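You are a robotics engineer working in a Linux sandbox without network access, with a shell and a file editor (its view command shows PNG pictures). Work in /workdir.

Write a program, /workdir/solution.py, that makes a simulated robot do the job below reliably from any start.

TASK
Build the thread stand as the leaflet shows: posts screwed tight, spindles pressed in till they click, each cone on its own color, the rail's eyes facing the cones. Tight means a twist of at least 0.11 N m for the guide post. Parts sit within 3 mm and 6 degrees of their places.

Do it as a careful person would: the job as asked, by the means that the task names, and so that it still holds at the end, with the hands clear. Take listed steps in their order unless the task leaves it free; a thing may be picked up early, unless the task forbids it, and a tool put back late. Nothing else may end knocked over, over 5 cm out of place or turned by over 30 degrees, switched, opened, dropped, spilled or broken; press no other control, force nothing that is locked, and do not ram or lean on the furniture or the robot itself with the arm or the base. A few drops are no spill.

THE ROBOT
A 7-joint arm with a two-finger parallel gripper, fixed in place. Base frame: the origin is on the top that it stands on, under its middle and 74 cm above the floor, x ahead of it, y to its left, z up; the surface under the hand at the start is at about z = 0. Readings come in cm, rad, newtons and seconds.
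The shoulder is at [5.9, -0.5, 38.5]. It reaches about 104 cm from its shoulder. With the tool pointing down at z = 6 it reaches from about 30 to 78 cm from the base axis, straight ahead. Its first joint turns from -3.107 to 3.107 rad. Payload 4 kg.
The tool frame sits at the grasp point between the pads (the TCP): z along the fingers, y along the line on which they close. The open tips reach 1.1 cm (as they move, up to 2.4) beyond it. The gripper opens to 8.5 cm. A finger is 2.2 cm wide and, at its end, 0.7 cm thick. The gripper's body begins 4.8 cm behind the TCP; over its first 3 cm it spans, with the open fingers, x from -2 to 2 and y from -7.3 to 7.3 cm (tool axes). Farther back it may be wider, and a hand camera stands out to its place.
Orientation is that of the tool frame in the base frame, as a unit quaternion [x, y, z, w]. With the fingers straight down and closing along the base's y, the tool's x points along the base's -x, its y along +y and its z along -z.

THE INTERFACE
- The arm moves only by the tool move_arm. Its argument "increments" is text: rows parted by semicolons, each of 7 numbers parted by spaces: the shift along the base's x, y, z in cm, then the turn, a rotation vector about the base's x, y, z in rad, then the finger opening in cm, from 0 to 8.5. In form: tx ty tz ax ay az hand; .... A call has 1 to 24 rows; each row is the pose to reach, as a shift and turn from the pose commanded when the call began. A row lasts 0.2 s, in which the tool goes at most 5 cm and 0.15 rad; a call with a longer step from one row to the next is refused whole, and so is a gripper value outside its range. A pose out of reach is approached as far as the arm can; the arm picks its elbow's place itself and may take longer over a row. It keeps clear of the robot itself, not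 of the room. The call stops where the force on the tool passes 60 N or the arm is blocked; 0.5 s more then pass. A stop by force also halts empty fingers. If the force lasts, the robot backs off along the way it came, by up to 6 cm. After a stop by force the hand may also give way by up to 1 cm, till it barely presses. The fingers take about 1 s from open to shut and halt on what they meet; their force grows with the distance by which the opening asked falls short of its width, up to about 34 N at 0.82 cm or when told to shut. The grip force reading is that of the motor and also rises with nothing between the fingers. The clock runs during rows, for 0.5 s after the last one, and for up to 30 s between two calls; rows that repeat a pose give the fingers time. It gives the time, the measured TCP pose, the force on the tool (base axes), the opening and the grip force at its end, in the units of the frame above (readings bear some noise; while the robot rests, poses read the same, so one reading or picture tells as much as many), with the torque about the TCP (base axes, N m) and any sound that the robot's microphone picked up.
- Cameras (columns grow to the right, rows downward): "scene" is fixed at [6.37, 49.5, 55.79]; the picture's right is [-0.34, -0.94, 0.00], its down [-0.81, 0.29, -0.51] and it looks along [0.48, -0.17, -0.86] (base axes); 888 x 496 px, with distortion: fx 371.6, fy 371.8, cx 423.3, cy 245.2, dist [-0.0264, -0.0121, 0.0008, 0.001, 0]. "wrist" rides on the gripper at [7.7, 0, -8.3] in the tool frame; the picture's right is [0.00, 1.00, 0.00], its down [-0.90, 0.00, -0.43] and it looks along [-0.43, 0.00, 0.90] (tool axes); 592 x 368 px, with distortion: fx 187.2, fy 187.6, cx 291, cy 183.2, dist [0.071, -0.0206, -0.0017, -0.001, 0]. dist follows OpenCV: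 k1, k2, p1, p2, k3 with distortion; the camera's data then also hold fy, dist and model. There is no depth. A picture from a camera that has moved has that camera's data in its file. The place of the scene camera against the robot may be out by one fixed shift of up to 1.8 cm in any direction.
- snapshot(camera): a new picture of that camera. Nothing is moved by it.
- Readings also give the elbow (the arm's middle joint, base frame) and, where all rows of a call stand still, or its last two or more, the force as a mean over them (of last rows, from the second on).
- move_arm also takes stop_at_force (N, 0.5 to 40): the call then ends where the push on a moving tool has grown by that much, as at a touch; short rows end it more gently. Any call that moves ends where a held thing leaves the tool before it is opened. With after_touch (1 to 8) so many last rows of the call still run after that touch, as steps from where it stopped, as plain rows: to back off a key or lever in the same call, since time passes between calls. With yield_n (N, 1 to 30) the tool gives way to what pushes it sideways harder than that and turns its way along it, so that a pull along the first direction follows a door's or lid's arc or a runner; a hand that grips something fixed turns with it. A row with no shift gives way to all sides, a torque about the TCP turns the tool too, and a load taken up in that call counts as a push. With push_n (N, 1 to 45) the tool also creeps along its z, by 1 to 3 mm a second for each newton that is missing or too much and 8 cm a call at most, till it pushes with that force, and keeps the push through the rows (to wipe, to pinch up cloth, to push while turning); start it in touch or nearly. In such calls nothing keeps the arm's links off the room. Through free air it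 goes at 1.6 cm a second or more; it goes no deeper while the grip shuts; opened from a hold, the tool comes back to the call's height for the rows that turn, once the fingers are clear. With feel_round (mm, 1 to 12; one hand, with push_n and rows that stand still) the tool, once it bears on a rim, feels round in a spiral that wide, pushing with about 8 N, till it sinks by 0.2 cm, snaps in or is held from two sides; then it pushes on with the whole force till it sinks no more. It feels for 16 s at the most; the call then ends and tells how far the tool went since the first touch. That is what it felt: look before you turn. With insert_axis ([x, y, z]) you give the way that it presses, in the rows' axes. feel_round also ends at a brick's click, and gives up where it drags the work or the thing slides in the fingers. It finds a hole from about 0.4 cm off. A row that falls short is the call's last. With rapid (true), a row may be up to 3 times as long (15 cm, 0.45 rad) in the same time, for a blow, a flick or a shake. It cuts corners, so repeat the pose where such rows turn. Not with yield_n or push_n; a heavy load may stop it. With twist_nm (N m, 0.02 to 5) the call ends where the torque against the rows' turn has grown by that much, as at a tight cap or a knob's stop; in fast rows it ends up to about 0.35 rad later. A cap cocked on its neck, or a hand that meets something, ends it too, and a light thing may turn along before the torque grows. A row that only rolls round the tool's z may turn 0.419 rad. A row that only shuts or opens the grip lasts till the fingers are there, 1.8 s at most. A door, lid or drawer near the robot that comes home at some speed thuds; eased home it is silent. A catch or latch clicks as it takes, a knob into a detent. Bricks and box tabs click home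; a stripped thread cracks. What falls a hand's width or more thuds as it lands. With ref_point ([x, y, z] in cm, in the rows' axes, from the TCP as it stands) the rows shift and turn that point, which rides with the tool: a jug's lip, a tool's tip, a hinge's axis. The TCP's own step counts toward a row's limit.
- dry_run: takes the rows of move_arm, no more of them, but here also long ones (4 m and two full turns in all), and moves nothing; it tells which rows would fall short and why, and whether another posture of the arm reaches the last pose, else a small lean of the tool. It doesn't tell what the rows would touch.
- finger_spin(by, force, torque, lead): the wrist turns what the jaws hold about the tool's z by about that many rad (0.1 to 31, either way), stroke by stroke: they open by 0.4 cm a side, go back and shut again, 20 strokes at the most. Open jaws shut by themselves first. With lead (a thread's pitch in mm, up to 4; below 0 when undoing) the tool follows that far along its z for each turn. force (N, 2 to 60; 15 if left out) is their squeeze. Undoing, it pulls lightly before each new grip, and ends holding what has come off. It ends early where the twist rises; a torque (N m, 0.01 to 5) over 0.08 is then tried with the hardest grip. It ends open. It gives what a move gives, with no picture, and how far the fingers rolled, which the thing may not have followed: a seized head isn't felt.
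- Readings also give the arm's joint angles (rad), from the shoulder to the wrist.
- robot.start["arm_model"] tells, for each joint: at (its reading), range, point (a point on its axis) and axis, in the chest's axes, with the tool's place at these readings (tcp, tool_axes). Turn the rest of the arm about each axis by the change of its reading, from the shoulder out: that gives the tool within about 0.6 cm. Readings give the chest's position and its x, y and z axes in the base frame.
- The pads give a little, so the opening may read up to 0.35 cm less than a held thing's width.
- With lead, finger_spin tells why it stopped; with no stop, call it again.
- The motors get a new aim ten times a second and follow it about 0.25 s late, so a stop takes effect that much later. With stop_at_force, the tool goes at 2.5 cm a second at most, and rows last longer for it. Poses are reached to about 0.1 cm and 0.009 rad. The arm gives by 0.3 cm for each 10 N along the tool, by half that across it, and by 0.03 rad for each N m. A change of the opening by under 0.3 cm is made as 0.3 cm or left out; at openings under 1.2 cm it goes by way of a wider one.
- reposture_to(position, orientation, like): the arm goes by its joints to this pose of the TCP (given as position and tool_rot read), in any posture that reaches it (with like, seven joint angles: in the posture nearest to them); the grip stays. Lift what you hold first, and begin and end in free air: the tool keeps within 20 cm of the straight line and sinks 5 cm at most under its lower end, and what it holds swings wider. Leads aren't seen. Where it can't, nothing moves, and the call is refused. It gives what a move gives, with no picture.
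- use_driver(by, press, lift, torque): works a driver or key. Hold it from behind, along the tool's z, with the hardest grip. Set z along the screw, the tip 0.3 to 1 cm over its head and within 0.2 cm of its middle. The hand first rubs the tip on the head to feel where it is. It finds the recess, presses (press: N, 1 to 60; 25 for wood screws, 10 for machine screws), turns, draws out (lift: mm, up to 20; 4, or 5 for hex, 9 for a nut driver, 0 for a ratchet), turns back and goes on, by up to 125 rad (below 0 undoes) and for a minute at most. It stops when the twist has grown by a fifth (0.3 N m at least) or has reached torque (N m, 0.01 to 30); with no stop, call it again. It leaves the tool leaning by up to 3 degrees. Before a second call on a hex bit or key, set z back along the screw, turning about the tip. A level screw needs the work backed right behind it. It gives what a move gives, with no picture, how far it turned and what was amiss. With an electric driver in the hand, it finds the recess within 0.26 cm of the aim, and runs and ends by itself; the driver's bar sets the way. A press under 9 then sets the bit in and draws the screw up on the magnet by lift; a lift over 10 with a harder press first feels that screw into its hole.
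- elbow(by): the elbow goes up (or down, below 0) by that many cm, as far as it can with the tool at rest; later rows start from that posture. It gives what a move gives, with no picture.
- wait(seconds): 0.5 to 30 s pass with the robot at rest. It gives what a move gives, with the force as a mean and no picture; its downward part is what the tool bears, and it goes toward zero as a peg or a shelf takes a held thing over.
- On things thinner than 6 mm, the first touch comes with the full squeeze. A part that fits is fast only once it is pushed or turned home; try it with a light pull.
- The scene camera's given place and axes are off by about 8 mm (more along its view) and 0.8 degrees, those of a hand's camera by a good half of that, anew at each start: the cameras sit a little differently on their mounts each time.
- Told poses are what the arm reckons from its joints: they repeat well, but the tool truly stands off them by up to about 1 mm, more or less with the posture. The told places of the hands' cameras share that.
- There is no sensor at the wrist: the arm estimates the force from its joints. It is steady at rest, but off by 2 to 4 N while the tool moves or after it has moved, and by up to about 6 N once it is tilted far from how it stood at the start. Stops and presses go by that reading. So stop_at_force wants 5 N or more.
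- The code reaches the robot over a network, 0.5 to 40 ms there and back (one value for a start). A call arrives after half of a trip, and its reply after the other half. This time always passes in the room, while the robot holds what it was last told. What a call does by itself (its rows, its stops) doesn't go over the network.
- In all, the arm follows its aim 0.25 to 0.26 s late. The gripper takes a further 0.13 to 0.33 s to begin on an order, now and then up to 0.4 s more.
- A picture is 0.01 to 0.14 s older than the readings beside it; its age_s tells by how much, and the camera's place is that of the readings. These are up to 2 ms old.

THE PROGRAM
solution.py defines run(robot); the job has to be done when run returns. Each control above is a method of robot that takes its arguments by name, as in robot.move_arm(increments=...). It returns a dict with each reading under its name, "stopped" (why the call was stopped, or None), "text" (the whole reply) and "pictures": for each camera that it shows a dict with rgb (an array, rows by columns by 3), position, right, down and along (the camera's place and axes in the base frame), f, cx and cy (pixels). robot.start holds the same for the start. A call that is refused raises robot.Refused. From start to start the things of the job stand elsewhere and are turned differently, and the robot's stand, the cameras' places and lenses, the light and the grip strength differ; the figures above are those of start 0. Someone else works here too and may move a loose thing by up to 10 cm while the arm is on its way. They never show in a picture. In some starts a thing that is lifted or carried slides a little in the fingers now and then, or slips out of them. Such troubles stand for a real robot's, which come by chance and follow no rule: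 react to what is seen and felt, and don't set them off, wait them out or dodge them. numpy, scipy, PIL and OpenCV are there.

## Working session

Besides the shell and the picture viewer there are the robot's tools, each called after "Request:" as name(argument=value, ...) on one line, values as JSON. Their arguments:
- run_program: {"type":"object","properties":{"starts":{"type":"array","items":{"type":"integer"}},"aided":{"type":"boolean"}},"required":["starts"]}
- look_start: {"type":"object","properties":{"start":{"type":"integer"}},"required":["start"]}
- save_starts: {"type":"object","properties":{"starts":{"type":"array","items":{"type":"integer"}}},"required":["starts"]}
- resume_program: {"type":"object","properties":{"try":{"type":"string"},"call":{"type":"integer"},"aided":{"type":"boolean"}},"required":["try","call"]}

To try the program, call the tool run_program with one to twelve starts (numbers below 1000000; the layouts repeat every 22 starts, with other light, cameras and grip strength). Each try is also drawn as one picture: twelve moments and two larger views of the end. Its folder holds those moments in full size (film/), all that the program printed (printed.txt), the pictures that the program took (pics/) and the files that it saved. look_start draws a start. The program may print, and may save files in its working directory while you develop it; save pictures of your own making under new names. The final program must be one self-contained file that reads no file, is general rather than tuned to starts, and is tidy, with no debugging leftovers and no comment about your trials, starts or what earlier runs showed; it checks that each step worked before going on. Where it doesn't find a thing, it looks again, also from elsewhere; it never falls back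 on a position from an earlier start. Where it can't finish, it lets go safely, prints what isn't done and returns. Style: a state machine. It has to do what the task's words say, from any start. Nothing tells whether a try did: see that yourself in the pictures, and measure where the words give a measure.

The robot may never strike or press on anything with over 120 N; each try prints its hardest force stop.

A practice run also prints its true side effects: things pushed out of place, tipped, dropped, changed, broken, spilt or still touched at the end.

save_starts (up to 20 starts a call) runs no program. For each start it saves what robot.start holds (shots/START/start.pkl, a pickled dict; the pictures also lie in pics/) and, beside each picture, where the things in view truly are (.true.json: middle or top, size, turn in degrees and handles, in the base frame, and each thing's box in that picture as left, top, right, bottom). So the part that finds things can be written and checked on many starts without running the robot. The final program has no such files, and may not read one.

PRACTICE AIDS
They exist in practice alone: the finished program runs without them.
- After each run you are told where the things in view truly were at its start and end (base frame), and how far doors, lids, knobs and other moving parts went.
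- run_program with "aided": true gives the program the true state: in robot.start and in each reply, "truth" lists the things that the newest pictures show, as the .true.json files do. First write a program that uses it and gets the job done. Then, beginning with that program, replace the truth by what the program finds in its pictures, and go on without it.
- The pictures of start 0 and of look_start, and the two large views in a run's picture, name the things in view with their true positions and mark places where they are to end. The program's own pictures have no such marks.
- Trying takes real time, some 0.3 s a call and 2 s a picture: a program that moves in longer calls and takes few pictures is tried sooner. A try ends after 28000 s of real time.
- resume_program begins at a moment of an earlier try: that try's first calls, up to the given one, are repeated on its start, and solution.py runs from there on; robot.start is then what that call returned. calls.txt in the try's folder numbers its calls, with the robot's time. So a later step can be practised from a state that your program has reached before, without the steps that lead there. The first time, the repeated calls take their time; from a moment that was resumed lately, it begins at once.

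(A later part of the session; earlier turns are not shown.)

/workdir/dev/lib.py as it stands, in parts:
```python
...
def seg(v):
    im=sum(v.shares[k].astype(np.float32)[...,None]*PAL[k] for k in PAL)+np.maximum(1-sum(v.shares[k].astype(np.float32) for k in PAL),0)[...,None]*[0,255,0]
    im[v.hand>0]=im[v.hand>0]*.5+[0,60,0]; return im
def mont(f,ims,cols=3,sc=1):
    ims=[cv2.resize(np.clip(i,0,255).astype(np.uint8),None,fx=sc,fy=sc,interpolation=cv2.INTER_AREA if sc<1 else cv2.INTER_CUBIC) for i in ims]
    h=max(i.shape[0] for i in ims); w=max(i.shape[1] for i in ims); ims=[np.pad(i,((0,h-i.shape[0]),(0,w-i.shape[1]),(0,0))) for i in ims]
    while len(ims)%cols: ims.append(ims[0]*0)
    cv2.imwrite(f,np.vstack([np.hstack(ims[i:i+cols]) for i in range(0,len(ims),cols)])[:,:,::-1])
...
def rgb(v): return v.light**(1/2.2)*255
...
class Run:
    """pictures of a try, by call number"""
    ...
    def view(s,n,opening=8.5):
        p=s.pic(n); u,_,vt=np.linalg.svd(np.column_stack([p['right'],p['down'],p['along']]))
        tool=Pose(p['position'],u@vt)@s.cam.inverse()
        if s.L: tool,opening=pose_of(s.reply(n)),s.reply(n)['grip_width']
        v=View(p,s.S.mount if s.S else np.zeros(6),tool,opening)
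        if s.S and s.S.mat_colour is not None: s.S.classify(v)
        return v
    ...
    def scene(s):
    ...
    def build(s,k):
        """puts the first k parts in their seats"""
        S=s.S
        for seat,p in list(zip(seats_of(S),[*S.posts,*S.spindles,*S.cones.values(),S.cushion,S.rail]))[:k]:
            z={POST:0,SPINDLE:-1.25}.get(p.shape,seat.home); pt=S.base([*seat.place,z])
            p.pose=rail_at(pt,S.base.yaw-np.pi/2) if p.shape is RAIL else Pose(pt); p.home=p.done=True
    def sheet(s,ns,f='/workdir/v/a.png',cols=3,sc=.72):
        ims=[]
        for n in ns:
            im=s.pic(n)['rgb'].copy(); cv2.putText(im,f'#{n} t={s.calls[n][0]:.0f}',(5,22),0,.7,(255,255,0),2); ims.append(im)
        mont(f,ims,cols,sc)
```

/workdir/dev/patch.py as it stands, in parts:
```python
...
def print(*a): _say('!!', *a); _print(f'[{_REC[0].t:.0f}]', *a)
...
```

```bash
cd /workdir; grep -n "search\|missing" runs/018_start2/trace.txt | cut -c1-200 | head -40; python3 - <<'E'
import pickle,numpy as np
exec(open('/workdir/dev/lib.py').read())
R=Run('018_start2'); print(list(R.files)[:24])
R.sheet(list(R.files)[1:7]+list(R.files)[11:20],cols=3,sc=.8)
E
```

```text
3:   search pink cone True at [30.69 56.83  5.96] err [-0.11 -0.27 -0.04] tilt 0.0/0
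4:   search yellow cone True at [49.47 66.33  6.01] err [-0.13 -0.27  0.01] tilt 0.0/0
5:   search blue cone True at [40.06 64.65  5.99] err [-0.14 -0.25 -0.01] tilt 0.0/0
6:   search rail True at [64.07 39.78  1.87] err [-0.13 -0.12 -0.13] tilt 89.7/0 yaw 114.9/115.0
7:   search guide post True at [68.71  8.83  9.21] err [-0.19 -0.07 -0.09] tilt 1.0/0
8:   search guide post True at [75.11 15.1   9.23] err [-0.19 -0.1  -0.07] tilt 0.5/0
9:   search spindle True at [62.47 15.18  5.43] err [-0.13 -0.12 -0.17] tilt 0.1/0
10:   search spindle True at [73.16 25.68  5.47] err [-0.14 -0.12 -0.13] tilt 0.1/0
11:   search spindle True at [67.83 20.44  5.42] err [-0.17 -0.16 -0.18] tilt 0.4/0
12:   search pincushion True at [23.92 78.87  2.17] err [-0.18 -0.23 -0.03] tilt 90.1/90 yaw 139.2/-130.0
222:   search pincushion False none
223:== search_table #199 t=545 pincushion q=[-0.5  1.5  0.3  0.2  0.5]
225:   search pincushion True at [23.91 78.85  2.21] err [-0.19 -0.25  0.01] tilt 90.1/90 yaw 138.5/-130.0
230:   search pincushion False none
231:== search_table #219 t=564 pincushion q=[ 0.   1.6  0.2 -0.  -0.2]
233:   search pincushion True at [23.9  78.88  2.17] err [-0.2  -0.22 -0.03] tilt 90.1/90 yaw 140.1/-130.0
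238:   search pincushion False none
239:== search_table #239 t=584 pincushion q=[ 0.   1.6  0.3 -0.  -0.3]
241:   search pincushion True at [23.91 78.89  2.18] err [-0.19 -0.21 -0.02] tilt 90.0/90 yaw 139.1/-130.0
246:   search pincushion False none
247:== search_table #259 t=604 pincushion q=[ 0.   1.6  0.3 -0.  -0.3]
249:   search pincushion True at [23.92 78.89  2.18] err [-0.18 -0.21 -0.02] tilt 90.0/90 yaw 139.0/-130.0
254:   search pincushion False none
255:== search_table #279 t=624 pincushion q=[ 0.   1.6  0.4 -0.  -0.4]
257:   search pincushion True at [23.92 78.87  2.18] err [-0.18 -0.23 -0.02] tilt 90.1/90 yaw 139.2/-130.0
262:   search pincushion False none
263:== search_table #299 t=646 pincushion q=[ 0.   1.6  0.4 -0.  -0.4]
265:   search pincushion True at [23.9  78.9   2.19] err [-0.2  -0.2  -0.01] tilt 90.1/90 yaw 138.6/-130.0
270:   search pincushion False none
271:== search_table #319 t=666 pincushion q=[ 0.   1.6  0.5 -0.  -0.5]
273:   search pincushion True at [23.92 78.86  2.18] err [-0.18 -0.24 -0.02] tilt 90.1/90 yaw 139.0/-130.0
278:   search pincushion False none
279:== search_table #339 t=686 pincushion q=[ 0.   1.6  0.5 -0.  -0.5]
281:   search pincushion True at [23.9  78.89  2.17] err [-0.2  -0.21 -0.03] tilt 90.1/90 yaw 139.2/-130.0
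286:   search pincushion False none
287:== search_table #359 t=706 pincushion q=[ 0.   1.6  0.6 -0.  -0.6]
289:   search pincushion True at [23.9  78.9   2.18] err [-0.2  -0.2  -0.02] tilt 90.1/90 yaw 138.8/-130.0
294:   search pincushion False none
295:== search_table #379 t=727 pincushion q=[ 0.   1.6  0.7 -0.  -0.7]
297:   search pincushion True at [23.83 78.81  2.19] err [-0.27 -0.29 -0.01] tilt 90.0/90 yaw 133.8/-130.0
[1, 6, 10, 14, 19, 23, 27, 31, 35, 39, 43, 47, 54, 61, 65, 72, 79, 83, 90, 99, 103, 110, 120, 124]
```

```bash
cd /workdir; sed -n 216,232p runs/018_start2/trace.txt | cut -c1-200; python3 - <<'E'
exec(open('/workdir/dev/lib.py').read())
R=Run('018_start2'); ns=[n for n in R.files if 188<n<=220][:4]; print(ns)
S=R.scene(); R.build(8)
vs=[R.view(n) for n in ns]
ims=[]
for v in vs: ims+= [rgb(v),seg(v)]
mont('/workdir/v/a.png',ims,2,1.2)
E
```

```text
== choose #190 t=537 blue cone q=[-0.6  1.1  0.4  1.2  1.9]
== accept #190 t=537 blue cone q=[-0.6  1.1  0.4  1.2  1.9]
== choose #190 t=537 blue cone q=[-0.6  1.1  0.4  1.2  1.9]
== inspect #190 t=537 pincushion q=[-0.6  1.1  0.4  1.2  1.9]
   base False [52.28 35.54  3.8 ] 134.39 [-0.12 -0.15 -0.1 ]
   measure #199 pincushion q=0.39 at [23.93 78.92  2.15] err [-0.17 -0.18 -0.05] tilt 90.3/90 yaw 139.1/-130.0
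   search pincushion False none
== search_table #199 t=545 pincushion q=[-0.5  1.5  0.3  0.2  0.5]
   base True [52.21 35.53  3.8 ] 134.39 [-0.18 -0.16 -0.1 ]
   search pincushion True at [23.91 78.85  2.21] err [-0.19 -0.25  0.01] tilt 90.1/90 yaw 138.5/-130.0
== choose #211 t=556 pincushion q=[ 0.1  1.3 -0.1  1.   0. ]
== inspect #211 t=556 pincushion q=[ 0.1  1.3 -0.1  1.   0. ]
   base False [52.21 35.53  3.8 ] 134.39 [-0.18 -0.16 -0.1 ]
   measure #219 pincushion q=0.38 at [23.98 78.93  2.15] err [-0.12 -0.17 -0.05] tilt 90.3/90 yaw 138.6/-130.0
   search pincushion False none
== search_table #219 t=564 pincushion q=[ 0.   1.6  0.2 -0.  -0.2]
   base True [52.23 35.53  3.8 ] 134.35 [-0.16 -0.16 -0.1 ]
[190, 195, 199, 203]
```

View /workdir/v/a.png

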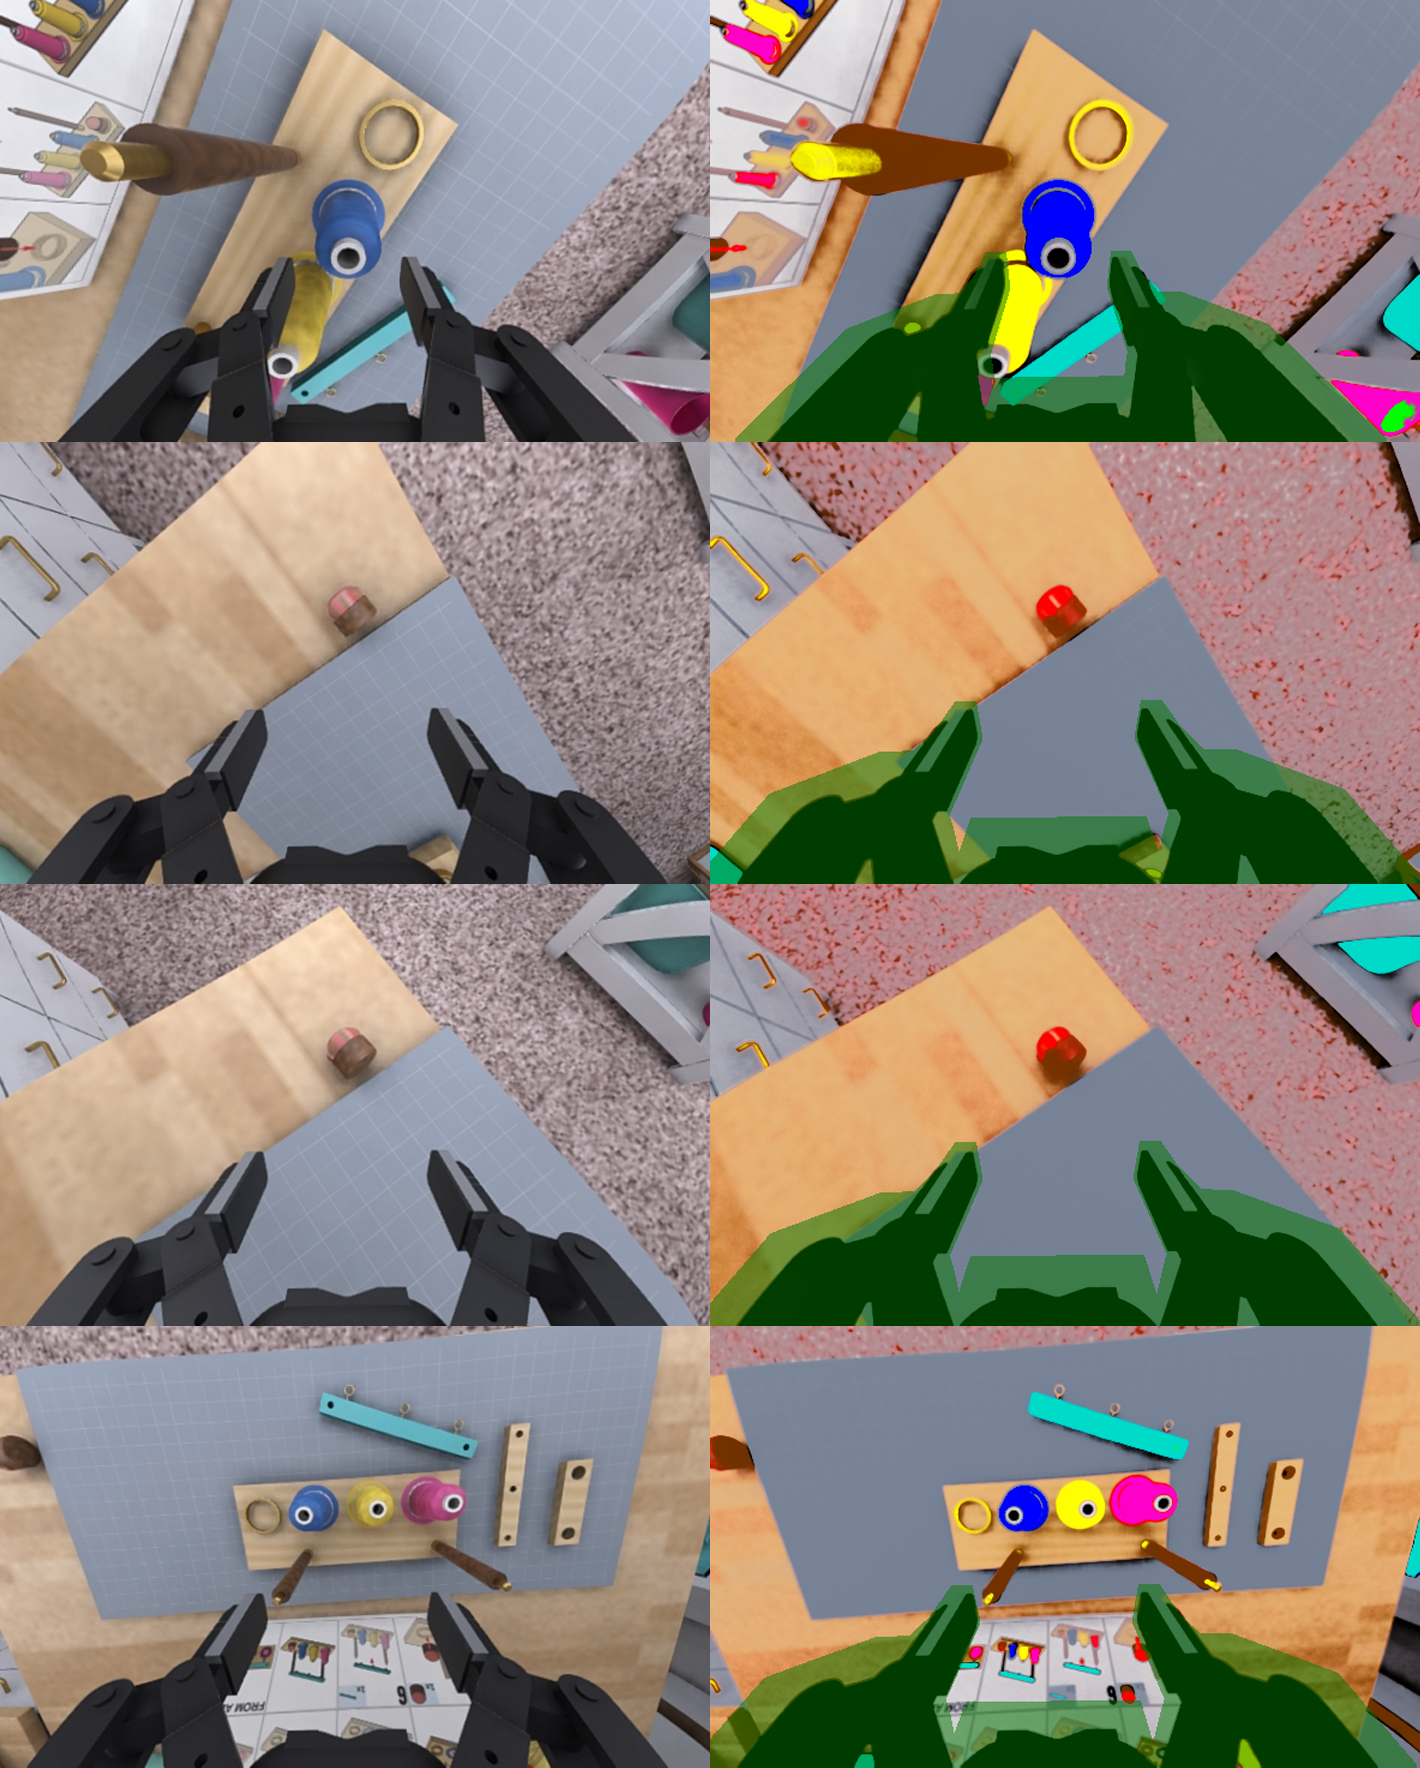

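```bash
cd /workdir; n=$(grep -n "t=213" runs/018_start5/trace.txt | head -1 | cut -d: -f1); tail -n +$n runs/018_start5/trace.txt | grep -v "^== choose\|^== accept" | sed 's/ q=\[.*//' | cut -c1-200 | head -150
```

```text
== verify #61 t=213 guide post
   base True [44.63 42.46  3.87] 134.38 [ 0.13  0.07 -0.03]
   measure #61 guide post q=0.80 at [46.75 30.26 11.89] err [ 0.15  0.06 -0.01] tilt 0.1/0
   seated True off [ 0.01 -0.  ]
== make_plan #61 t=213 guide post
   plan roll -49 tilt 1 hold [ 0.   0.  12.8] -> seated True [32.47 44.85  4.27] roll -44 tilt 0
== approach #61 t=213 guide post
   base True [44.63 42.53  3.87] 134.57 [ 0.14  0.13 -0.03]
   measure #65 guide post q=0.78 at [67.62 21.96  9.3 ] err [ 0.12 -0.04 -0.  ] tilt 0.5/0
== grip #65 t=218 guide post
   #67 move_a {'stop_a': 12} [67.55, 22.02, 14.09] F [-0.3, -1.5, 0.4] w 3.64   
== carry #68 t=224 guide post
   #71 move_a {} [60.52, 26.58, 24.68] F [0.8, -1.6, -0.9] w 0.0 stopped in row 7: the held thing left the tool; the commande thud 
!! carry: the guide post slipped out of the fingers
== recover #71 t=226 guide post
== let_down #71 t=226 guide post
== inspect #73 t=228 guide post
   base True [44.62 42.52  3.87] 134.47 [ 0.12  0.12 -0.03]
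   measure #82 guide post q=0.30 at [59.7  26.   10.84] err [ 3.4  -0.5   7.04] tilt 4.8/86
   search guide post True at [56.36 26.53  2.9 ] err [ 0.06  0.03 -0.9 ] tilt 80.1/86 yaw -14.7/-91.0
== make_plan #82 t=234 guide post
   plan roll -48 tilt 20 hold [0.58 2.17 7.5 ] -> seated False [ 4.9  60.42  2.2 ] roll -78 tilt 28
== approach #82 t=234 guide post
   base False [44.62 42.52  3.87] 134.47 [ 0.12  0.12 -0.03]
   measure #86 guide post q=0.51 at [56.43 26.22  2.9 ] err [ 0.13 -0.28 -0.9 ] tilt 80.0/86 yaw -12.5/-91.0
== grip #86 t=244 guide post
   #88 move_a {'stop_a': 12} [55.62, 26.98, 4.95] F [-0.3, -2.0, -0.9] w 3.6   
== carry #89 t=249 guide post
== put_down #93 t=260 guide post
   held #94 q=0.49 slid [-0.08 -0.01  0.03] [ 0.15 -8.22  0.04] at [12.79 60.37  4.01] err [-0.11 -0.23 -0.79] tilt 97.8/75 yaw -2.2/-54.0
   #96 move_a {'stop_a': 7} [12.03, 61.24, 4.26] F [-0.2, -0.8, 1.3] w 1.76 stopped in row 12: the force on the tool changed by as much   
== inspect #98 t=266 guide post
   base False [44.62 42.52  3.87] 134.47 [ 0.12  0.12 -0.03]
   measure #107 guide post q=0.70 at [13.02 60.88  2.23] err [0.32 0.08 0.03] tilt 89.8/90 yaw -1.2/-92.0
== make_plan #107 t=273 guide post
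   plan roll -63 tilt 48 hold [ 0.    1.65 10.  ] -> seated True [32.45 44.89  4.27] roll -48 tilt 42
== approach #107 t=273 guide post
   base False [44.62 42.52  3.87] 134.47 [ 0.12  0.12 -0.03]
   measure #111 guide post q=0.47 at [12.96 60.8   2.17] err [ 0.26 -0.   -0.03] tilt 89.6/90 yaw -1.7/-92.0
== grip #111 t=279 guide post
   #113 move_a {'stop_a': 12} [14.96, 60.71, 3.77] F [1.5, -2.6, -1.2] w 3.6   
== carry #114 t=284 guide post
== align #118 t=293 guide post
   held #119 q=0.33 slid [ 0.02 -0.01  0.13] [0.02 0.42 0.08] at [32.61 44.93 14.79] err [0.11 0.03 0.19] tilt 0.4/180
   base True [44.6  42.51  3.87] 134.51 [ 0.1   0.11 -0.03]
== sink #120 t=294 guide post
   #121 move_a {'stop_a': 9} [30.97, 44.0, 15.41] F [-2.4, 0.4, 0.5] w 1.81 stopped in row 5: the force on the tool changed by as much a  
   #122 move_a {'push_n': 12, 'feel_r': 3} [31.15, 43.73, 14.13] F [-1.8, -2.1, 0.9] w 1.81 stopped in row 2: it sank and bears again, or is held from t  
   sunk -> release h=0.22 off [-0.5  -0.21]
== release #122 t=301 guide post
== verify #125 t=304 guide post
   base True [44.58 42.52  3.87] 134.49 [ 0.08  0.12 -0.03]
   measure #125 guide post q=0.53 at [32.39 44.49 12.29] err [-0.11 -0.01  0.39] tilt 1.1/175
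   seated False off [-0.26  0.3 ]
   base True [44.64 42.49  3.87] 134.49 [ 0.14  0.09 -0.03]
   measure #130 guide post q=0.43 at [32.65 44.6  12.29] err [0.15 0.1  0.39] tilt 2.9/175
   seated False off [-0.3   0.06]
   base True [44.65 42.47  3.87] 134.53 [ 0.15  0.07 -0.03]
   measure #134 guide post q=0.47 at [32.52 44.55 12.33] err [0.02 0.05 0.43] tilt 2.1/175
   seated False off [-0.22  0.17]
!! the guide post is not in its seat
== inspect #134 t=311 guide post
   base True [44.65 42.51  3.87] 134.47 [ 0.15  0.11 -0.03]
   measure #142 guide post q=0.40 at [32.66 44.59 12.31] err [0.16 0.09 0.41] tilt 1.5/175
   search guide post False none
== search_table #142 t=315 guide post
   base True [44.61 42.49  3.87] 134.47 [ 0.12  0.09 -0.03]
   search guide post True at [32.37 44.63 12.36] err [-0.13  0.13  0.46] tilt 2.0/175
   #155 elbow {'by': 15} [56.97, 25.0, 28.66] F [0.9, -1.0, -1.1] w 8.48   
== make_plan #155 t=331 guide post
   plan roll -0 tilt 2 hold [ 0.   0.  12.8] -> seated True [32.45 44.85  4.27] roll 1 tilt 0
== approach #155 t=331 guide post
   base True [44.63 42.47  3.87] 134.48 [ 0.13  0.07 -0.03]
   measure #159 guide post q=0.43 at [32.45 44.12 12.3 ] err [-0.05 -0.38  0.4 ] tilt 1.1/175
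== grip #159 t=337 guide post
   #161 move_a {'stop_a': 12} [32.61, 44.06, 17.03] F [0.1, -0.2, 1.2] w 3.64   
== carry #162 t=343 guide post
== align #165 t=345 guide post
   held #166 q=0.69 slid [-0.01  0.06  3.57] [-0.1  -6.99  0.02] at [32.51 44.74 11.28] err [-0.19 -0.46 -3.12] tilt 6.8/176
   base True [44.64 42.43  3.87] 134.50 [ 0.15  0.03 -0.03]
!! the guide post has slid in the fingers, or the base has moved
== carry #166 t=345 guide post
== align #169 t=347 guide post
   held #170 q=0.67 slid [ 0.12 -0.03 -0.24] [ 0.22 -0.91  0.  ] at [32.57 44.92 15.14] err [-0.03 -0.08 -2.86] tilt 1.0/177
   base True [44.61 42.49  3.87] 134.51 [ 0.11  0.09 -0.03]
== sink #171 t=349 guide post
   #172 move_a {'stop_a': 9} [32.09, 44.04, 19.38] F [-0.8, -2.1, 1.7] w 1.76   
   sunk -> release h=-0.56 off [ 0.02 -0.02]
== release #173 t=352 guide post
   #174 move_a {} [32.09, 44.05, 19.36] F [-0.8, -2.2, 2.3] w 3.04  thud 
== verify #176 t=355 guide post
   base True [44.61 42.49  3.87] 134.52 [ 0.11  0.09 -0.03]
   measure #176 guide post q=0.00 at [32.76 44.53 12.29] err [3.36 6.63 8.99] tilt 1.0/73
   measure #176 guide post q=0.47 at [32.96 43.01 12.3 ] err [3.56 5.11 9.  ] tilt 2.4/73
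   seated None off [-0.  0.]
   base True [44.6  42.49  3.87] 134.51 [ 0.1   0.09 -0.03]
   measure #181 guide post q=0.00 at [33.   44.86 12.31] err [3.6  6.96 9.01] tilt 1.7/73
   measure #181 guide post q=0.00 at [33.99 44.58 12.31] err [4.59 6.68 9.01] tilt 0.7/73
   missing guide post at [32.44 44.85 12.27] err [3.04 6.95 8.97] tilt 0.0/73
   seated False off [-0.01 -0.01]
   base True [44.6  42.48  3.87] 134.47 [ 0.11  0.09 -0.03]
   measure #185 guide post q=0.00 at [32.78 44.58 12.32] err [3.38 6.68 9.02] tilt 1.8/73
   measure #185 guide post q=0.00 at [33.93 44.62 12.31] err [4.53 6.72 9.01] tilt 0.8/73
   missing guide post at [32.44 44.85 12.27] err [3.04 6.95 8.97] tilt 0.0/73
   seated False off [-0.  0.]
!! the guide post is not in its seat
== inspect #185 t=362 guide post
   base True [44.63 42.44  3.87] 134.48 [ 0.13  0.04 -0.03]
   measure #193 guide post q=0.00 at [33.03 42.83 12.3 ] err [3.63 4.93 9.  ] tilt 1.5/73
   search guide post True at [29.49 37.94  3.06] err [ 0.09  0.04 -0.24] tilt 73.3/73 yaw 52.0/130.0
   #194 elbow {'by': 15} [42.1, 39.23, 23.03] F [-2.1, -3.6, -2.9] w 8.53   
== make_plan #194 t=371 guide post
   plan roll -4 tilt 31 hold [ 0.    0.49 10.  ] -> seated True [32.46 44.8   4.27] roll 1 tilt 42
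== approach #194 t=371 guide post
   base True [44.66 42.42  3.87] 134.56 [ 0.16  0.02 -0.03]
   measure #198 guide post q=0.40 at [29.39 37.81  2.8 ] err [-0.01 -0.09 -0.5 ] tilt 74.0/73 yaw 51.8/130.0
!! the guide post is not where it was
== inspect #198 t=378 guide post
   base True [44.65 42.45  3.87] 134.49 [ 0.15  0.06 -0.03]
   measure #207 guide post q=0.69 at [29.49 37.93  3.17] err [ 0.09  0.03 -0.13] tilt 72.5/73 yaw 51.9/130.0
== make_plan #207 t=385 guide post
   plan roll -4 tilt 31 hold [ 0.    0.35 10.  ] -> seated True [32.49 44.82  4.27] roll 1 tilt 42
== approach #207 t=385 guide post
   base True [44.65 42.43  3.87] 134.54 [ 0.16  0.03 -0.03]
   measure #211 guide post q=0.34 at [29.33 37.75  2.95] err [-0.07 -0.15 -0.35] tilt 72.6/73 yaw 51.9/130.0
!! the guide post is not where it was
== inspect #211 t=389 guide post
   base True [44.63 42.45  3.87] 134.49 [ 0.14  0.05 -0.03]
   measure #220 guide post q=0.71 at [29.44 37.9   3.38] err [0.04 0.   0.08] tilt 70.5/73 yaw 51.9/130.0
== make_plan #220 t=395 guide post
   plan roll -4 tilt 29 hold [ 0.    0.07 10.  ] -> seated True [32.47 44.82  4.27] roll 1 tilt 42
== approach #220 t=395 guide post
   base True [44.64 42.43  3.87] 134.47 [ 0.14  0.03 -0.03]
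   measure #224 guide post q=-0.05 at [29.23 37.61  3.02] err [-0.17 -0.29 -0.28] tilt 71.4/73 yaw 51.9/130.0
!! the guide post is not where it was
== inspect #224 t=399 guide post
   base True [44.63 42.47  3.87] 134.51 [ 0.14  0.07 -0.03]
   measure #233 guide post q=0.70 at [29.43 37.93  3.38] err [0.03 0.03 0.08] tilt 70.4/73 yaw 51.9/130.0
== make_plan #233 t=405 guide post
   plan roll -4 tilt 28 hold [ 0.    0.06 10.  ] -> seated True [32.47 44.83  4.27] roll 1 tilt 42
== approach #233 t=405 guide post
   base True [44.64 42.44  3.87] 134.55 [ 0.14  0.04 -0.03]
   measure #237 guide post q=-0.05 at [29.29 37.72  3.08] err [-0.11 -0.18 -0.22] tilt 71.5/73 yaw 51.8/130.0
!! the guide post is not where it was
== inspect #237 t=409 guide post
   base True [44.63 42.48  3.87] 134.50 [ 0.13  0.08 -0.03]
   measure #246 guide post q=0.70 at [29.44 37.92  3.35] err [0.04 0.02 0.05] tilt 70.5/73 yaw 52.0/130.0
== make_plan #246 t=415 guide post
   plan roll -4 tilt 28 hold [ 0.   0.1 10. ] -> seated True [32.47 44.84  4.27] roll 1 tilt 42
== approach #246 t=415 guide post
```

```bash
cd /workdir; python3 - <<'E'
exec(open('/workdir/dev/lib.py').read())
R=Run('018_start5'); ns=[n for n in R.files if 73<n<=135]; print(ns)
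R.sheet(ns[:9],cols=3,sc=1.0)
E
n=$(grep -n "t=608" runs/018_start5/trace.txt | head -1 | cut -d: -f1); tail -n +$n runs/018_start5/trace.txt | grep -v "^== choose\|^== accept\|^   base" | sed 's/ q=\[.*//' | cut -c1-180 | head -120
```

```text
[78, 82, 86, 94, 103, 107, 111, 119, 125, 130, 134]
== verify #316 t=608 guide post
   measure #316 guide post q=0.72 at [32.27 44.86 11.89] err [ 0.07  0.06 -0.01] tilt 0.2/0
   seated True off [0.   0.01]
== make_plan #316 t=608 spindle
   plan roll -27 tilt 0 hold [0.   0.   5.95] -> seated True [50.15 36.53  2.67] roll -25 tilt 0
== approach #316 t=608 spindle
   measure #320 spindle q=0.80 at [60.2  27.35  5.55] err [ 0.1   0.05 -0.05] tilt 0.2/0
== grip #320 t=615 spindle
   #322 move_a {'stop_a': 12} [60.18, 27.37, 7.36] F [1.1, -1.6, 2.1] w 2.84   
== carry #323 t=620 spindle
   #326 move_a {} [54.46, 32.67, 11.65] F [0.9, -2.4, 0.1] w 0.0 stopped in row 5: the held thing left the tool; the commande  
!! carry: the spindle slipped out of the fingers
== recover #326 t=623 spindle
== let_down #326 t=623 spindle
   #328 move_a {} [54.4, 32.63, 13.61] F [1.1, -1.9, -1.1] w 1.27  thud, thud 
== inspect #328 t=625 spindle
   measure #337 spindle q=0.00 at [53.69 32.01  5.46] err [-1.01 10.01 -0.14] tilt 0.5/0
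   search spindle False none
== search_table #337 t=630 spindle
   search spindle False none
   search spindle True at [68.42 22.5   7.17] err [  2.92 -10.1    1.57] tilt 9.4/0
== make_plan #366 t=663 spindle
   plan roll -24 tilt 0 hold [0.   0.   5.95] -> seated True [50.15 36.57  2.67] roll -25 tilt 0
== approach #366 t=663 spindle
   measure #371 spindle q=0.81 at [54.85 22.09  5.54] err [ 0.15  0.09 -0.06] tilt 0.3/0
== grip #371 t=677 spindle
   #373 move_a {'stop_a': 12} [54.86, 22.06, 7.3] F [0.4, -2.1, 2.4] w 2.8   
== carry #374 t=682 spindle
== align #377 t=686 spindle
   held #378 q=0.81 slid [ 0.   -0.02 -0.03] [0.02 0.01 0.  ] at [50.15 36.6   9.85] err [ 0.15 -0.   -0.05] tilt 0.1/0
== sink #379 t=687 spindle
   #380 move_a {'stop_a': 9} [50.12, 36.57, 8.61] F [-0.1, -1.7, 0.3] w 0.99 stopped in row 10: the force on the tool changed by as much   
   sunk -> press h=-1.18 off [ 0.02 -0.02]
== press #380 t=690 spindle
   #382 move_a {} [50.13, 36.57, 8.6] F [-2.0, -3.8, 11.8] w 0.99   
   #383 move_a {} [50.14, 36.58, 8.59] F [-3.4, -5.1, 16.8] w 0.99   
   #384 move_a {} [50.15, 36.59, 8.58] F [-4.6, -6.1, 23.3] w 0.99   
   #385 move_a {} [50.16, 36.54, 8.49] F [-5.6, -6.6, 25.9] w 0.99  snap 
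== release #386 t=696 spindle
== verify #389 t=698 spindle
   measure #389 spindle q=0.67 at [50.17 36.56  6.79] err [ 0.17  0.06 -0.01] tilt 0.2/0
   seated True off [-0.03 -0.03]
== make_plan #389 t=698 spindle
   plan roll -29 tilt 0 hold [0.   0.   5.95] -> seated True [44.41 42.45  2.67] roll -33 tilt 0
== approach #389 t=698 spindle
   measure #393 spindle q=0.82 at [65.59 32.57  5.55] err [ 0.09 -0.03 -0.05] tilt 0.2/0
   missing spindle at [68.42 22.5   7.17] err [  2.92 -10.1    1.57] tilt 9.4/0
!! another part is not where it was
== search_table #393 t=702 spindle
   missing spindle at [68.42 22.5   7.17] err [  2.92 -10.1    1.57] tilt 9.4/0
   search spindle False none
   search spindle True at [68.48 22.47  7.32] err [  2.98 -10.13   1.72] tilt 9.1/0
== make_plan #423 t=737 spindle
   plan roll -29 tilt 0 hold [0.   0.   5.95] -> seated True [44.46 42.44  2.67] roll -33 tilt 0
== approach #423 t=737 spindle
   measure #427 spindle q=0.81 at [65.62 32.58  5.55] err [ 0.12 -0.02 -0.05] tilt 0.2/0
   missing spindle at [68.48 22.47  7.32] err [  2.98 -10.13   1.72] tilt 9.1/0
!! another part is not where it was
== search_table #427 t=748 spindle
   missing spindle at [68.48 22.47  7.32] err [  2.98 -10.13   1.72] tilt 9.1/0
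   search spindle False none
   search spindle True at [68.46 22.47  7.29] err [  2.96 -10.13   1.69] tilt 9.4/0
== make_plan #457 t=782 spindle
   plan roll -29 tilt 0 hold [0.   0.   5.95] -> seated True [44.45 42.45  2.67] roll -33 tilt 0
== approach #457 t=782 spindle
   measure #461 spindle q=0.80 at [65.61 32.58  5.55] err [ 0.11 -0.02 -0.05] tilt 0.2/0
   missing spindle at [68.46 22.47  7.29] err [  2.96 -10.13   1.69] tilt 9.4/0
!! another part is not where it was
== search_table #461 t=794 spindle
   missing spindle at [68.46 22.47  7.29] err [  2.96 -10.13   1.69] tilt 9.4/0
   search spindle False none
   search spindle True at [68.47 22.5   7.26] err [  2.97 -10.1    1.66] tilt 9.4/0
== make_plan #491 t=827 spindle
   plan roll -29 tilt 0 hold [0.   0.   5.95] -> seated True [44.45 42.43  2.67] roll -33 tilt 0
== approach #491 t=827 spindle
   measure #495 spindle q=0.82 at [65.6  32.58  5.55] err [ 0.1  -0.02 -0.05] tilt 0.1/0
== grip #495 t=839 spindle
   #497 move_a {'stop_a': 12} [65.51, 32.5, 7.29] F [0.3, -1.6, 0.1] w 2.76   
== carry #498 t=844 spindle
== align #501 t=849 spindle
   held #502 q=0.80 slid [0.04 0.   0.02] [ 0.    0.13 -0.  ] at [44.39 42.41  9.84] err [ 0.09  0.01 -0.06] tilt 0.3/0
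== sink #503 t=850 spindle
   #504 move_a {'stop_a': 9} [44.36, 42.37, 8.62] F [0.5, -1.3, 0.7] w 0.99 stopped in row 11: the force on the tool changed by as much   
   sunk -> press h=-1.22 off [0.   0.04]
== press #504 t=853 spindle
   #506 move_a {} [44.36, 42.39, 8.61] F [-1.6, -2.9, 11.5] w 0.99   
   #507 move_a {} [44.38, 42.41, 8.6] F [-2.9, -4.2, 16.7] w 0.99   
   #508 move_a {} [44.35, 42.4, 8.47] F [-4.1, -6.1, 21.9] w 0.99  snap 
== release #509 t=858 spindle
== verify #512 t=861 spindle
   measure #512 spindle q=0.61 at [44.45 42.45  6.79] err [ 0.15  0.05 -0.01] tilt 0.2/0
   seated True off [-0.02 -0.02]
== make_plan #512 t=861 spindle
   plan roll 10 tilt 1 hold [-0.    0.    5.95] -> seated True [38.71 48.34  2.67] roll 99 tilt 10
== approach #512 t=861 spindle
   measure #516 spindle q=0.32 at [68.81 22.65  7.43] err [ 18.81 -13.85   0.63] tilt 10.6/0
!! the spindle is not where it was
== inspect #516 t=865 spindle
   measure #525 spindle q=0.36 at [67.51 22.03  5.12] err [ 17.51 -14.47  -1.68] tilt 9.7/0
   search spindle True at [52.9  32.32  1.01] err [ 2.9  -4.18 -5.79] tilt 96.5/0 yaw 47.8/-31.0
== make_plan #525 t=870 spindle
!! make_plan: there is no way to grip the spindle
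== recover #525 t=870 spindle
== let_down #525 t=870 spindle
== inspect #527 t=877 spindle
   measure #535 spindle q=0.00 at [53.49 32.24  1.96] err [ 3.49 -4.26 -4.84] tilt 93.0/0 yaw 43.5/-31.0
   search spindle False none
== search_table #535 t=882 spindle
   search spindle False none
   search spindle True at [68.48 22.5   7.4 ] err [ 18.48 -14.     0.6 ] tilt 9.4/0
== make_plan #564 t=917 spindle
   plan roll 10 tilt 1 hold [-0.    0.    5.95] -> seated True [38.74 48.34  2.67] roll 99 tilt 10
== approach #564 t=917 spindle
   measure #568 spindle q=0.32 at [68.87 22.68  7.54] err [ 18.87 -13.82   0.74] tilt 10.5/0
!! the spindle is not where it was
== inspect #568 t=929 spindle
   measure #577 spindle q=0.35 at [67.47 22.05  5.24] err [ 17.47 -14.45  -1.56] tilt 9.8/0
   search spindle True at [53.39 32.08  1.96] err [ 3.39 -4.42 -4.84] tilt 93.6/0 yaw 47.6/-31.0
== make_plan #577 t=934 spindle
!! make_plan: there is no way to grip the spindle
```

View /workdir/v/a.png

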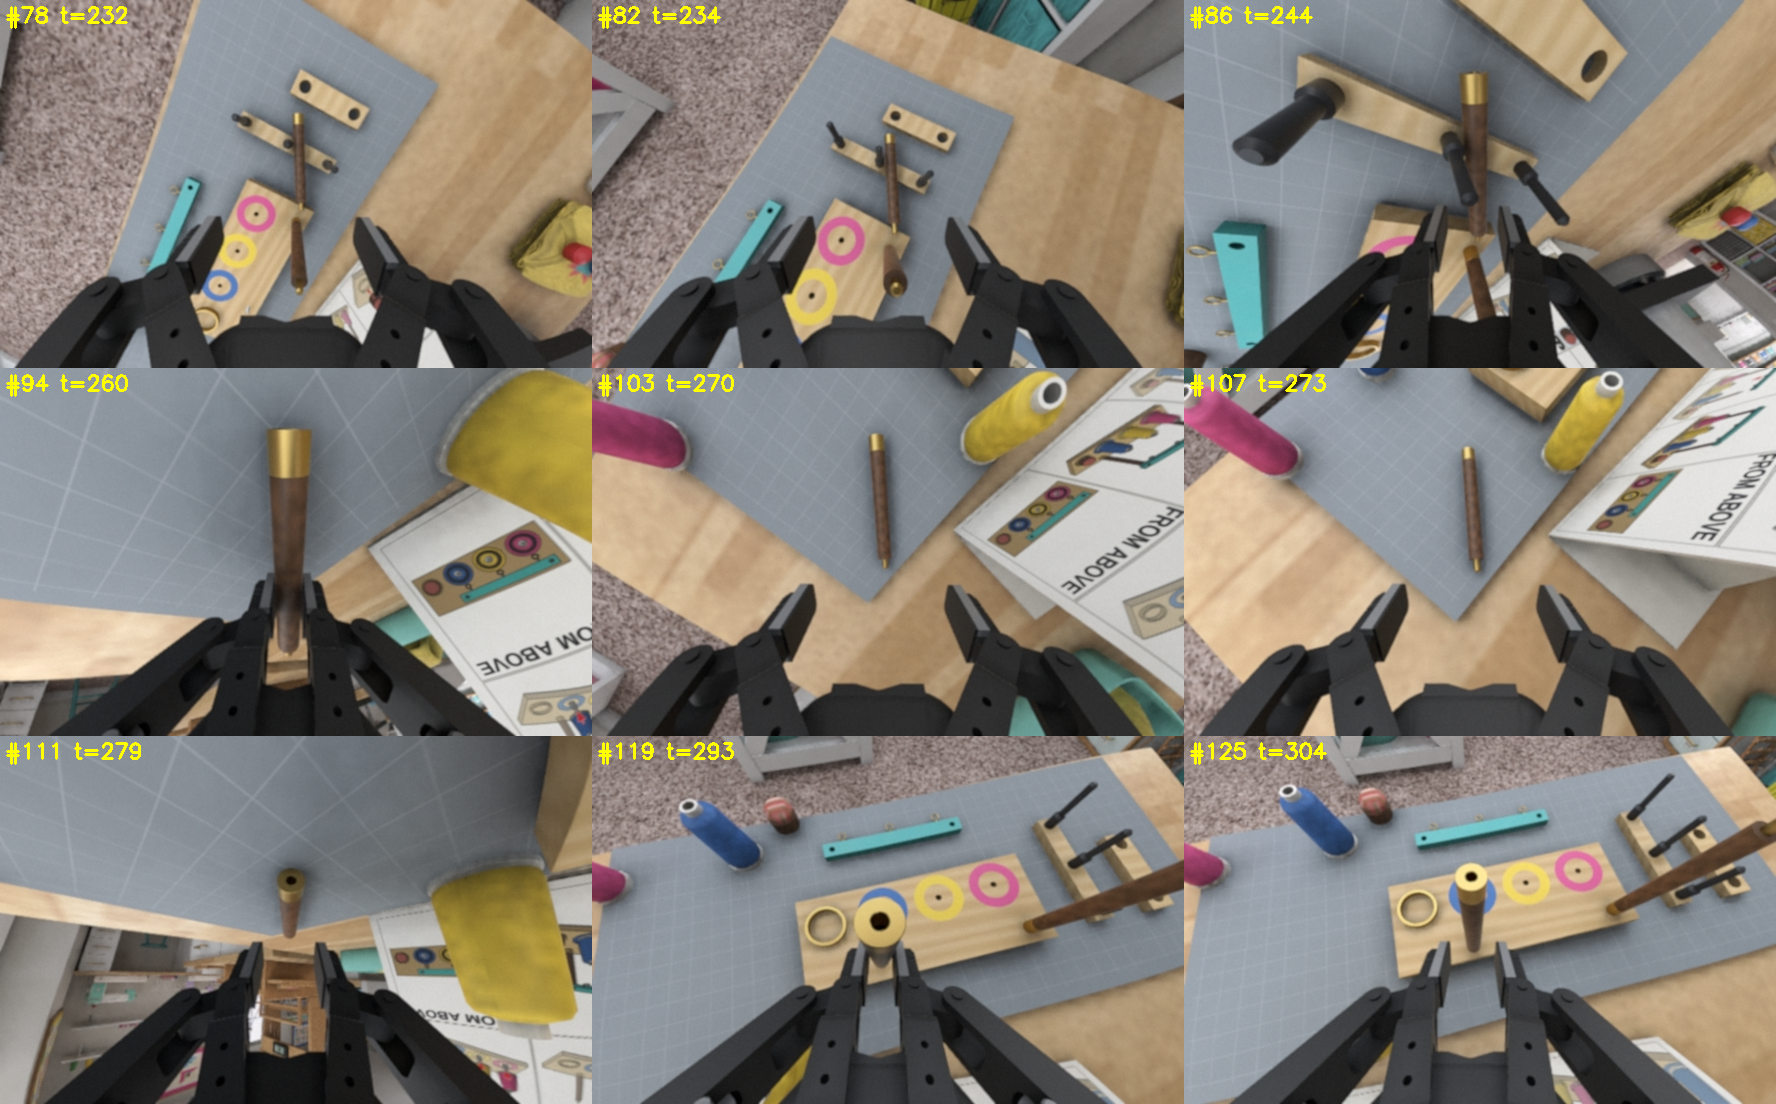

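```bash
cd /workdir; f(){ n=$(grep -n "t=$2 " runs/018_start$1/trace.txt | head -1 | cut -d: -f1); tail -n +$n runs/018_start$1/trace.txt | grep -v "^== choose\|^== accept\|^   base" | sed 's/ q=\[.*//' | cut -c1-190 | head -$3; }; f 0 398 125
```

```text
== verify #80 t=398 guide post
   measure #80 guide post q=0.74 at [43.5  41.53 11.89] err [-0.1  -0.07 -0.01] tilt 0.1/0
   seated True off [ 0.01 -0.  ]
== make_plan #80 t=398 spindle
   plan roll 31 tilt 0 hold [0.   0.   5.95] -> seated True [24.51 46.87  2.6 ] roll 52 tilt 0
== approach #80 t=398 spindle
   measure #84 spindle q=0.80 at [52.91 25.86  5.55] err [-0.19  0.06 -0.05] tilt 0.1/0
== grip #84 t=404 spindle
   #86 move_a {'stop_a': 12} [52.93, 25.9, 7.36] F [-0.8, -1.6, 0.1] w 2.83   
== carry #87 t=409 spindle
   #90 move_a {} [28.46, 44.0, 13.98] F [-0.7, -1.0, -1.8] w 0.0 stopped in row 15: the held thing left the tool; the command  
!! carry: the spindle slipped out of the fingers
== recover #90 t=414 spindle
== let_down #90 t=414 spindle
== inspect #92 t=416 spindle
   measure #101 spindle q=-0.05 at [28.73 46.37  8.44] err [-2.07  2.47  3.84] tilt 2.1/94
   search spindle True at [30.65 43.9   4.57] err [-0.15 -0.   -0.03] tilt 93.4/94 yaw 129.3/56.0
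== make_plan #101 t=421 spindle
   plan roll 29 tilt 0 hold [0.   0.   5.95] -> seated True [24.5  46.85  2.6 ] roll 52 tilt 0
== approach #101 t=421 spindle
   measure #105 spindle q=0.76 at [58.07 31.28  5.54] err [-0.13  0.08 -0.06] tilt 0.1/0
== grip #105 t=429 spindle
   #107 move_a {'stop_a': 12} [58.01, 31.26, 7.33] F [-0.5, -0.9, -0.3] w 2.75   
== carry #108 t=434 spindle
== align #112 t=444 spindle
   held #113 q=0.65 slid [ 0.09 -0.1   0.09] [0.01 0.1  0.  ] at [24.26 46.87  9.64] err [-0.14 -0.03 -0.06] tilt 0.0/0
== sink #114 t=445 spindle
   #115 move_a {'stop_a': 9} [24.66, 46.82, 8.67] F [-1.2, -2.2, 0.6] w 1.01 stopped in row 11: the force on the tool changed by as much   
   sunk -> press h=-1.17 off [-0.04  0.06]
== press #115 t=448 spindle
   #116 move_a {} [24.65, 46.81, 8.66] F [-1.8, -3.2, 7.3] w 1.01   
   #117 move_a {} [24.65, 46.83, 8.64] F [-2.4, -4.8, 13.4] w 1.01   
   #118 move_a {} [24.64, 46.77, 8.54] F [-2.9, -5.2, 18.3] w 1.01  snap 
== release #119 t=452 spindle
== verify #122 t=455 spindle
   measure #122 spindle q=0.60 at [24.47 46.86  6.79] err [-0.23 -0.04 -0.01] tilt 0.3/0
   seated True off [-0.05  0.02]
== make_plan #122 t=455 spindle
   plan roll -18 tilt 0 hold [0.   0.   5.95] -> seated True [31.11 41.94  2.6 ] roll -29 tilt 0
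== approach #122 t=455 spindle
   measure #127 spindle q=0.71 at [63.31 36.64  5.54] err [-0.09 -0.06 -0.06] tilt 0.0/0
== grip #127 t=464 spindle
   #129 move_a {'stop_a': 12} [63.32, 36.62, 7.39] F [-0.8, -1.2, -0.1] w 2.75   
== carry #130 t=470 spindle
== align #134 t=478 spindle
   held #135 q=0.53 slid [0.02 0.02 0.07] [-0.   -0.54 -0.  ] at [31.07 41.9   9.66] err [-0.13  0.   -0.04] tilt 0.5/0
== sink #136 t=479 spindle
   #137 move_a {'stop_a': 9} [31.12, 41.95, 8.74] F [-1.4, -0.4, 1.4] w 1.01 stopped in row 9: the force on the tool changed by as much a  
   sunk -> press h=-1.08 off [0.04 0.02]
== press #137 t=481 spindle
   #138 move_a {} [31.13, 41.97, 8.73] F [-2.9, -2.3, 8.6] w 1.01   
   #139 move_a {} [31.14, 42.0, 8.71] F [-3.5, -2.9, 14.3] w 1.01   
   #140 move_a {} [31.11, 41.97, 8.62] F [-1.3, -2.1, 18.0] w 1.01  snap 
== release #141 t=485 spindle
== verify #144 t=488 spindle
   measure #144 spindle q=0.65 at [31.19 41.99  6.79] err [-0.11 -0.01 -0.01] tilt 0.3/0
   seated True off [0.05 0.1 ]
== inspect #144 t=488 spindle
   measure #153 spindle q=0.63 at [31.29 44.57  4.57] err [-0.21 -0.03 -0.03] tilt 93.5/94 yaw 137.7/49.0
== make_plan #153 t=493 spindle
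   plan roll -107 tilt 3 hold [0.   2.08 5.95] -> seated False [44.49 63.19  2.22] roll 1 tilt 3
== approach #153 t=493 spindle
   measure #157 spindle q=0.72 at [31.23 44.62  4.55] err [-0.27  0.02 -0.05] tilt 93.8/94 yaw 137.6/49.0
== grip #157 t=503 spindle
   #159 move_a {'stop_a': 12} [29.87, 46.03, 6.54] F [-3.2, -0.8, -1.1] w 2.75   
== carry #160 t=508 spindle
== put_down #163 t=514 spindle
   held #164 q=0.90 slid [ 0.08 -0.05  0.02] [ 0.    0.04 -0.11] at [42.45 59.72  3.77] err [-0.15 -0.08 -0.13] tilt 93.6/93 yaw -120.2/150.0
   #166 move_a {'stop_a': 7} [41.56, 58.03, 3.92] F [-1.2, -1.0, 0.0] w 0.97 stopped in row 11: the force on the tool changed by as much   
== inspect #168 t=520 spindle
   measure #177 spindle q=0.85 at [42.44 59.83  1.96] err [-0.26 -0.07 -0.04] tilt 93.5/93 yaw -119.4/151.0
== make_plan #177 t=528 spindle
   plan roll 3 tilt 51 hold [0.   1.99 5.95] -> seated True [37.71 37.07  2.6 ] roll -69 tilt 42
== approach #177 t=528 spindle
   measure #181 spindle q=0.81 at [42.46 59.8   1.97] err [-0.24 -0.1  -0.03] tilt 93.3/93 yaw -119.6/151.0
== grip #181 t=535 spindle
   #183 move_a {'stop_a': 12} [41.44, 58.13, 3.77] F [-0.5, 0.5, -0.4] w 2.75   
== carry #184 t=540 spindle
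== align #188 t=552 spindle
   held #189 q=0.78 slid [ 0.14  0.14 -0.38] [-0.07  0.03  0.16] at [37.86 36.73  9.88] err [ 0.06 -0.37  0.18] tilt 0.3/0
== sink #190 t=553 spindle
   #191 move_a {'stop_a': 9} [38.82, 36.1, 9.88] F [-0.6, -2.2, 2.2] w 1.01 stopped in row 4: the force on the tool changed by as much a  
   #192 move_a {'push_n': 12, 'feel_r': 3} [39.02, 35.85, 9.6] F [2.2, -0.4, 9.0] w 1.01   
   held #193 q=0.66 slid [-0.21 -0.06  0.08] [ 0.04 -1.44 -0.13] at [37.7  37.13  8.08] err [-0.   -0.17 -0.02] tilt 1.8/1
   sunk -> align h=1.07 off [ 0.14 -0.25]
== align #194 t=573 spindle
   held #195 q=0.74 slid [ 0.02 -0.01 -0.05] [ 0.01  0.42 -0.04] at [37.65 36.75  9.04] err [ 0.05 -0.15  0.04] tilt 1.1/1
== sink #197 t=575 spindle
   #198 move_a {'stop_a': 9} [38.94, 36.02, 9.62] F [0.7, -1.4, 1.9] w 1.01 stopped in row 4: the force on the tool changed by as much a  
   #199 move_a {'push_n': 12, 'feel_r': 3} [39.24, 35.59, 8.39] F [-0.6, 1.8, 5.3] w 1.01 stopped in row 2: it sank and bears again, or is held from t  
   sunk -> release h=-1.06 off [ 0.35 -0.02]
== release #199 t=582 spindle
== verify #202 t=584 spindle
   measure #202 spindle q=0.74 at [37.62 37.19  6.79] err [-0.28  0.09 -0.11] tilt 0.2/0
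   seated True off [0.02 0.02]
== make_plan #202 t=584 spindle
   plan roll -65 tilt 0 hold [0.   0.   5.95] None
== approach #202 t=584 spindle
   measure #206 spindle q=0.77 at [37.74 37.06  6.8 ] err [-0.16 -0.04 -0.1 ] tilt 0.2/0
== grip #206 t=590 spindle
   #208 move_a {'stop_a': 12} [37.74, 37.07, 8.56] F [-2.0, -0.4, -0.4] w 2.75   
== sink #209 t=595 spindle
   #210 move_a {'stop_a': 9} [37.76, 37.1, 8.56] F [-1.7, -1.6, 0.8] w 1.01 stopped in row 4: the force on the tool changed by as much a  
   sunk -> press h=-1.19 off [0.04 0.03]
== press #210 t=596 spindle
   #212 move_a {} [37.8, 37.14, 8.54] F [-4.1, -3.1, 14.1] w 1.01   
   #213 move_a {} [37.8, 37.15, 8.53] F [-4.3, -5.0, 20.2] w 1.01   
   #214 move_a {} [37.74, 37.16, 8.43] F [-6.3, -6.3, 27.3] w 1.01  snap 
== release #215 t=601 spindle
== verify #218 t=604 spindle
   measure #218 spindle q=0.79 at [37.71 37.12  6.79] err [-0.19  0.02 -0.01] tilt 0.3/0
   seated True off [0.05 0.02]
== make_plan #218 t=604 pink cone
   plan roll -45 tilt 20 hold [-0.   0.   6.3] -> seated True [24.45 46.9   3.8 ] roll -47 tilt 20
== approach #218 t=604 pink cone
   measure #222 pink cone q=0.85 at [33.51 74.36  6.  ] err [-0.19 -0.04 -0.  ] tilt 0.0/0
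== grip #222 t=609 pink cone
   #224 move_a {'stop_a': 12} [33.49, 74.38, 7.56] F [-0.7, 0.8, -1.8] w 6.36   
== carry #225 t=615 pink cone
== align #229 t=624 pink cone
   held #230 q=0.79 slid [-0.1  -0.    0.09] [-0.1  -0.84  0.  ] at [24.4  46.69 17.14] err [-0.2  -0.11 -0.06] tilt 1.1/0
== sink #232 t=626 pink cone
   #233 move_a {'stop_a': 9} [24.48, 46.77, 10.26] F [-2.0, -0.7, -3.4] w 4.56 stopped in row 23: the force on the tool changed by as much   
   sunk -> release h=0.04 off [ 0.   -0.06]
== release #233 t=630 pink cone
```

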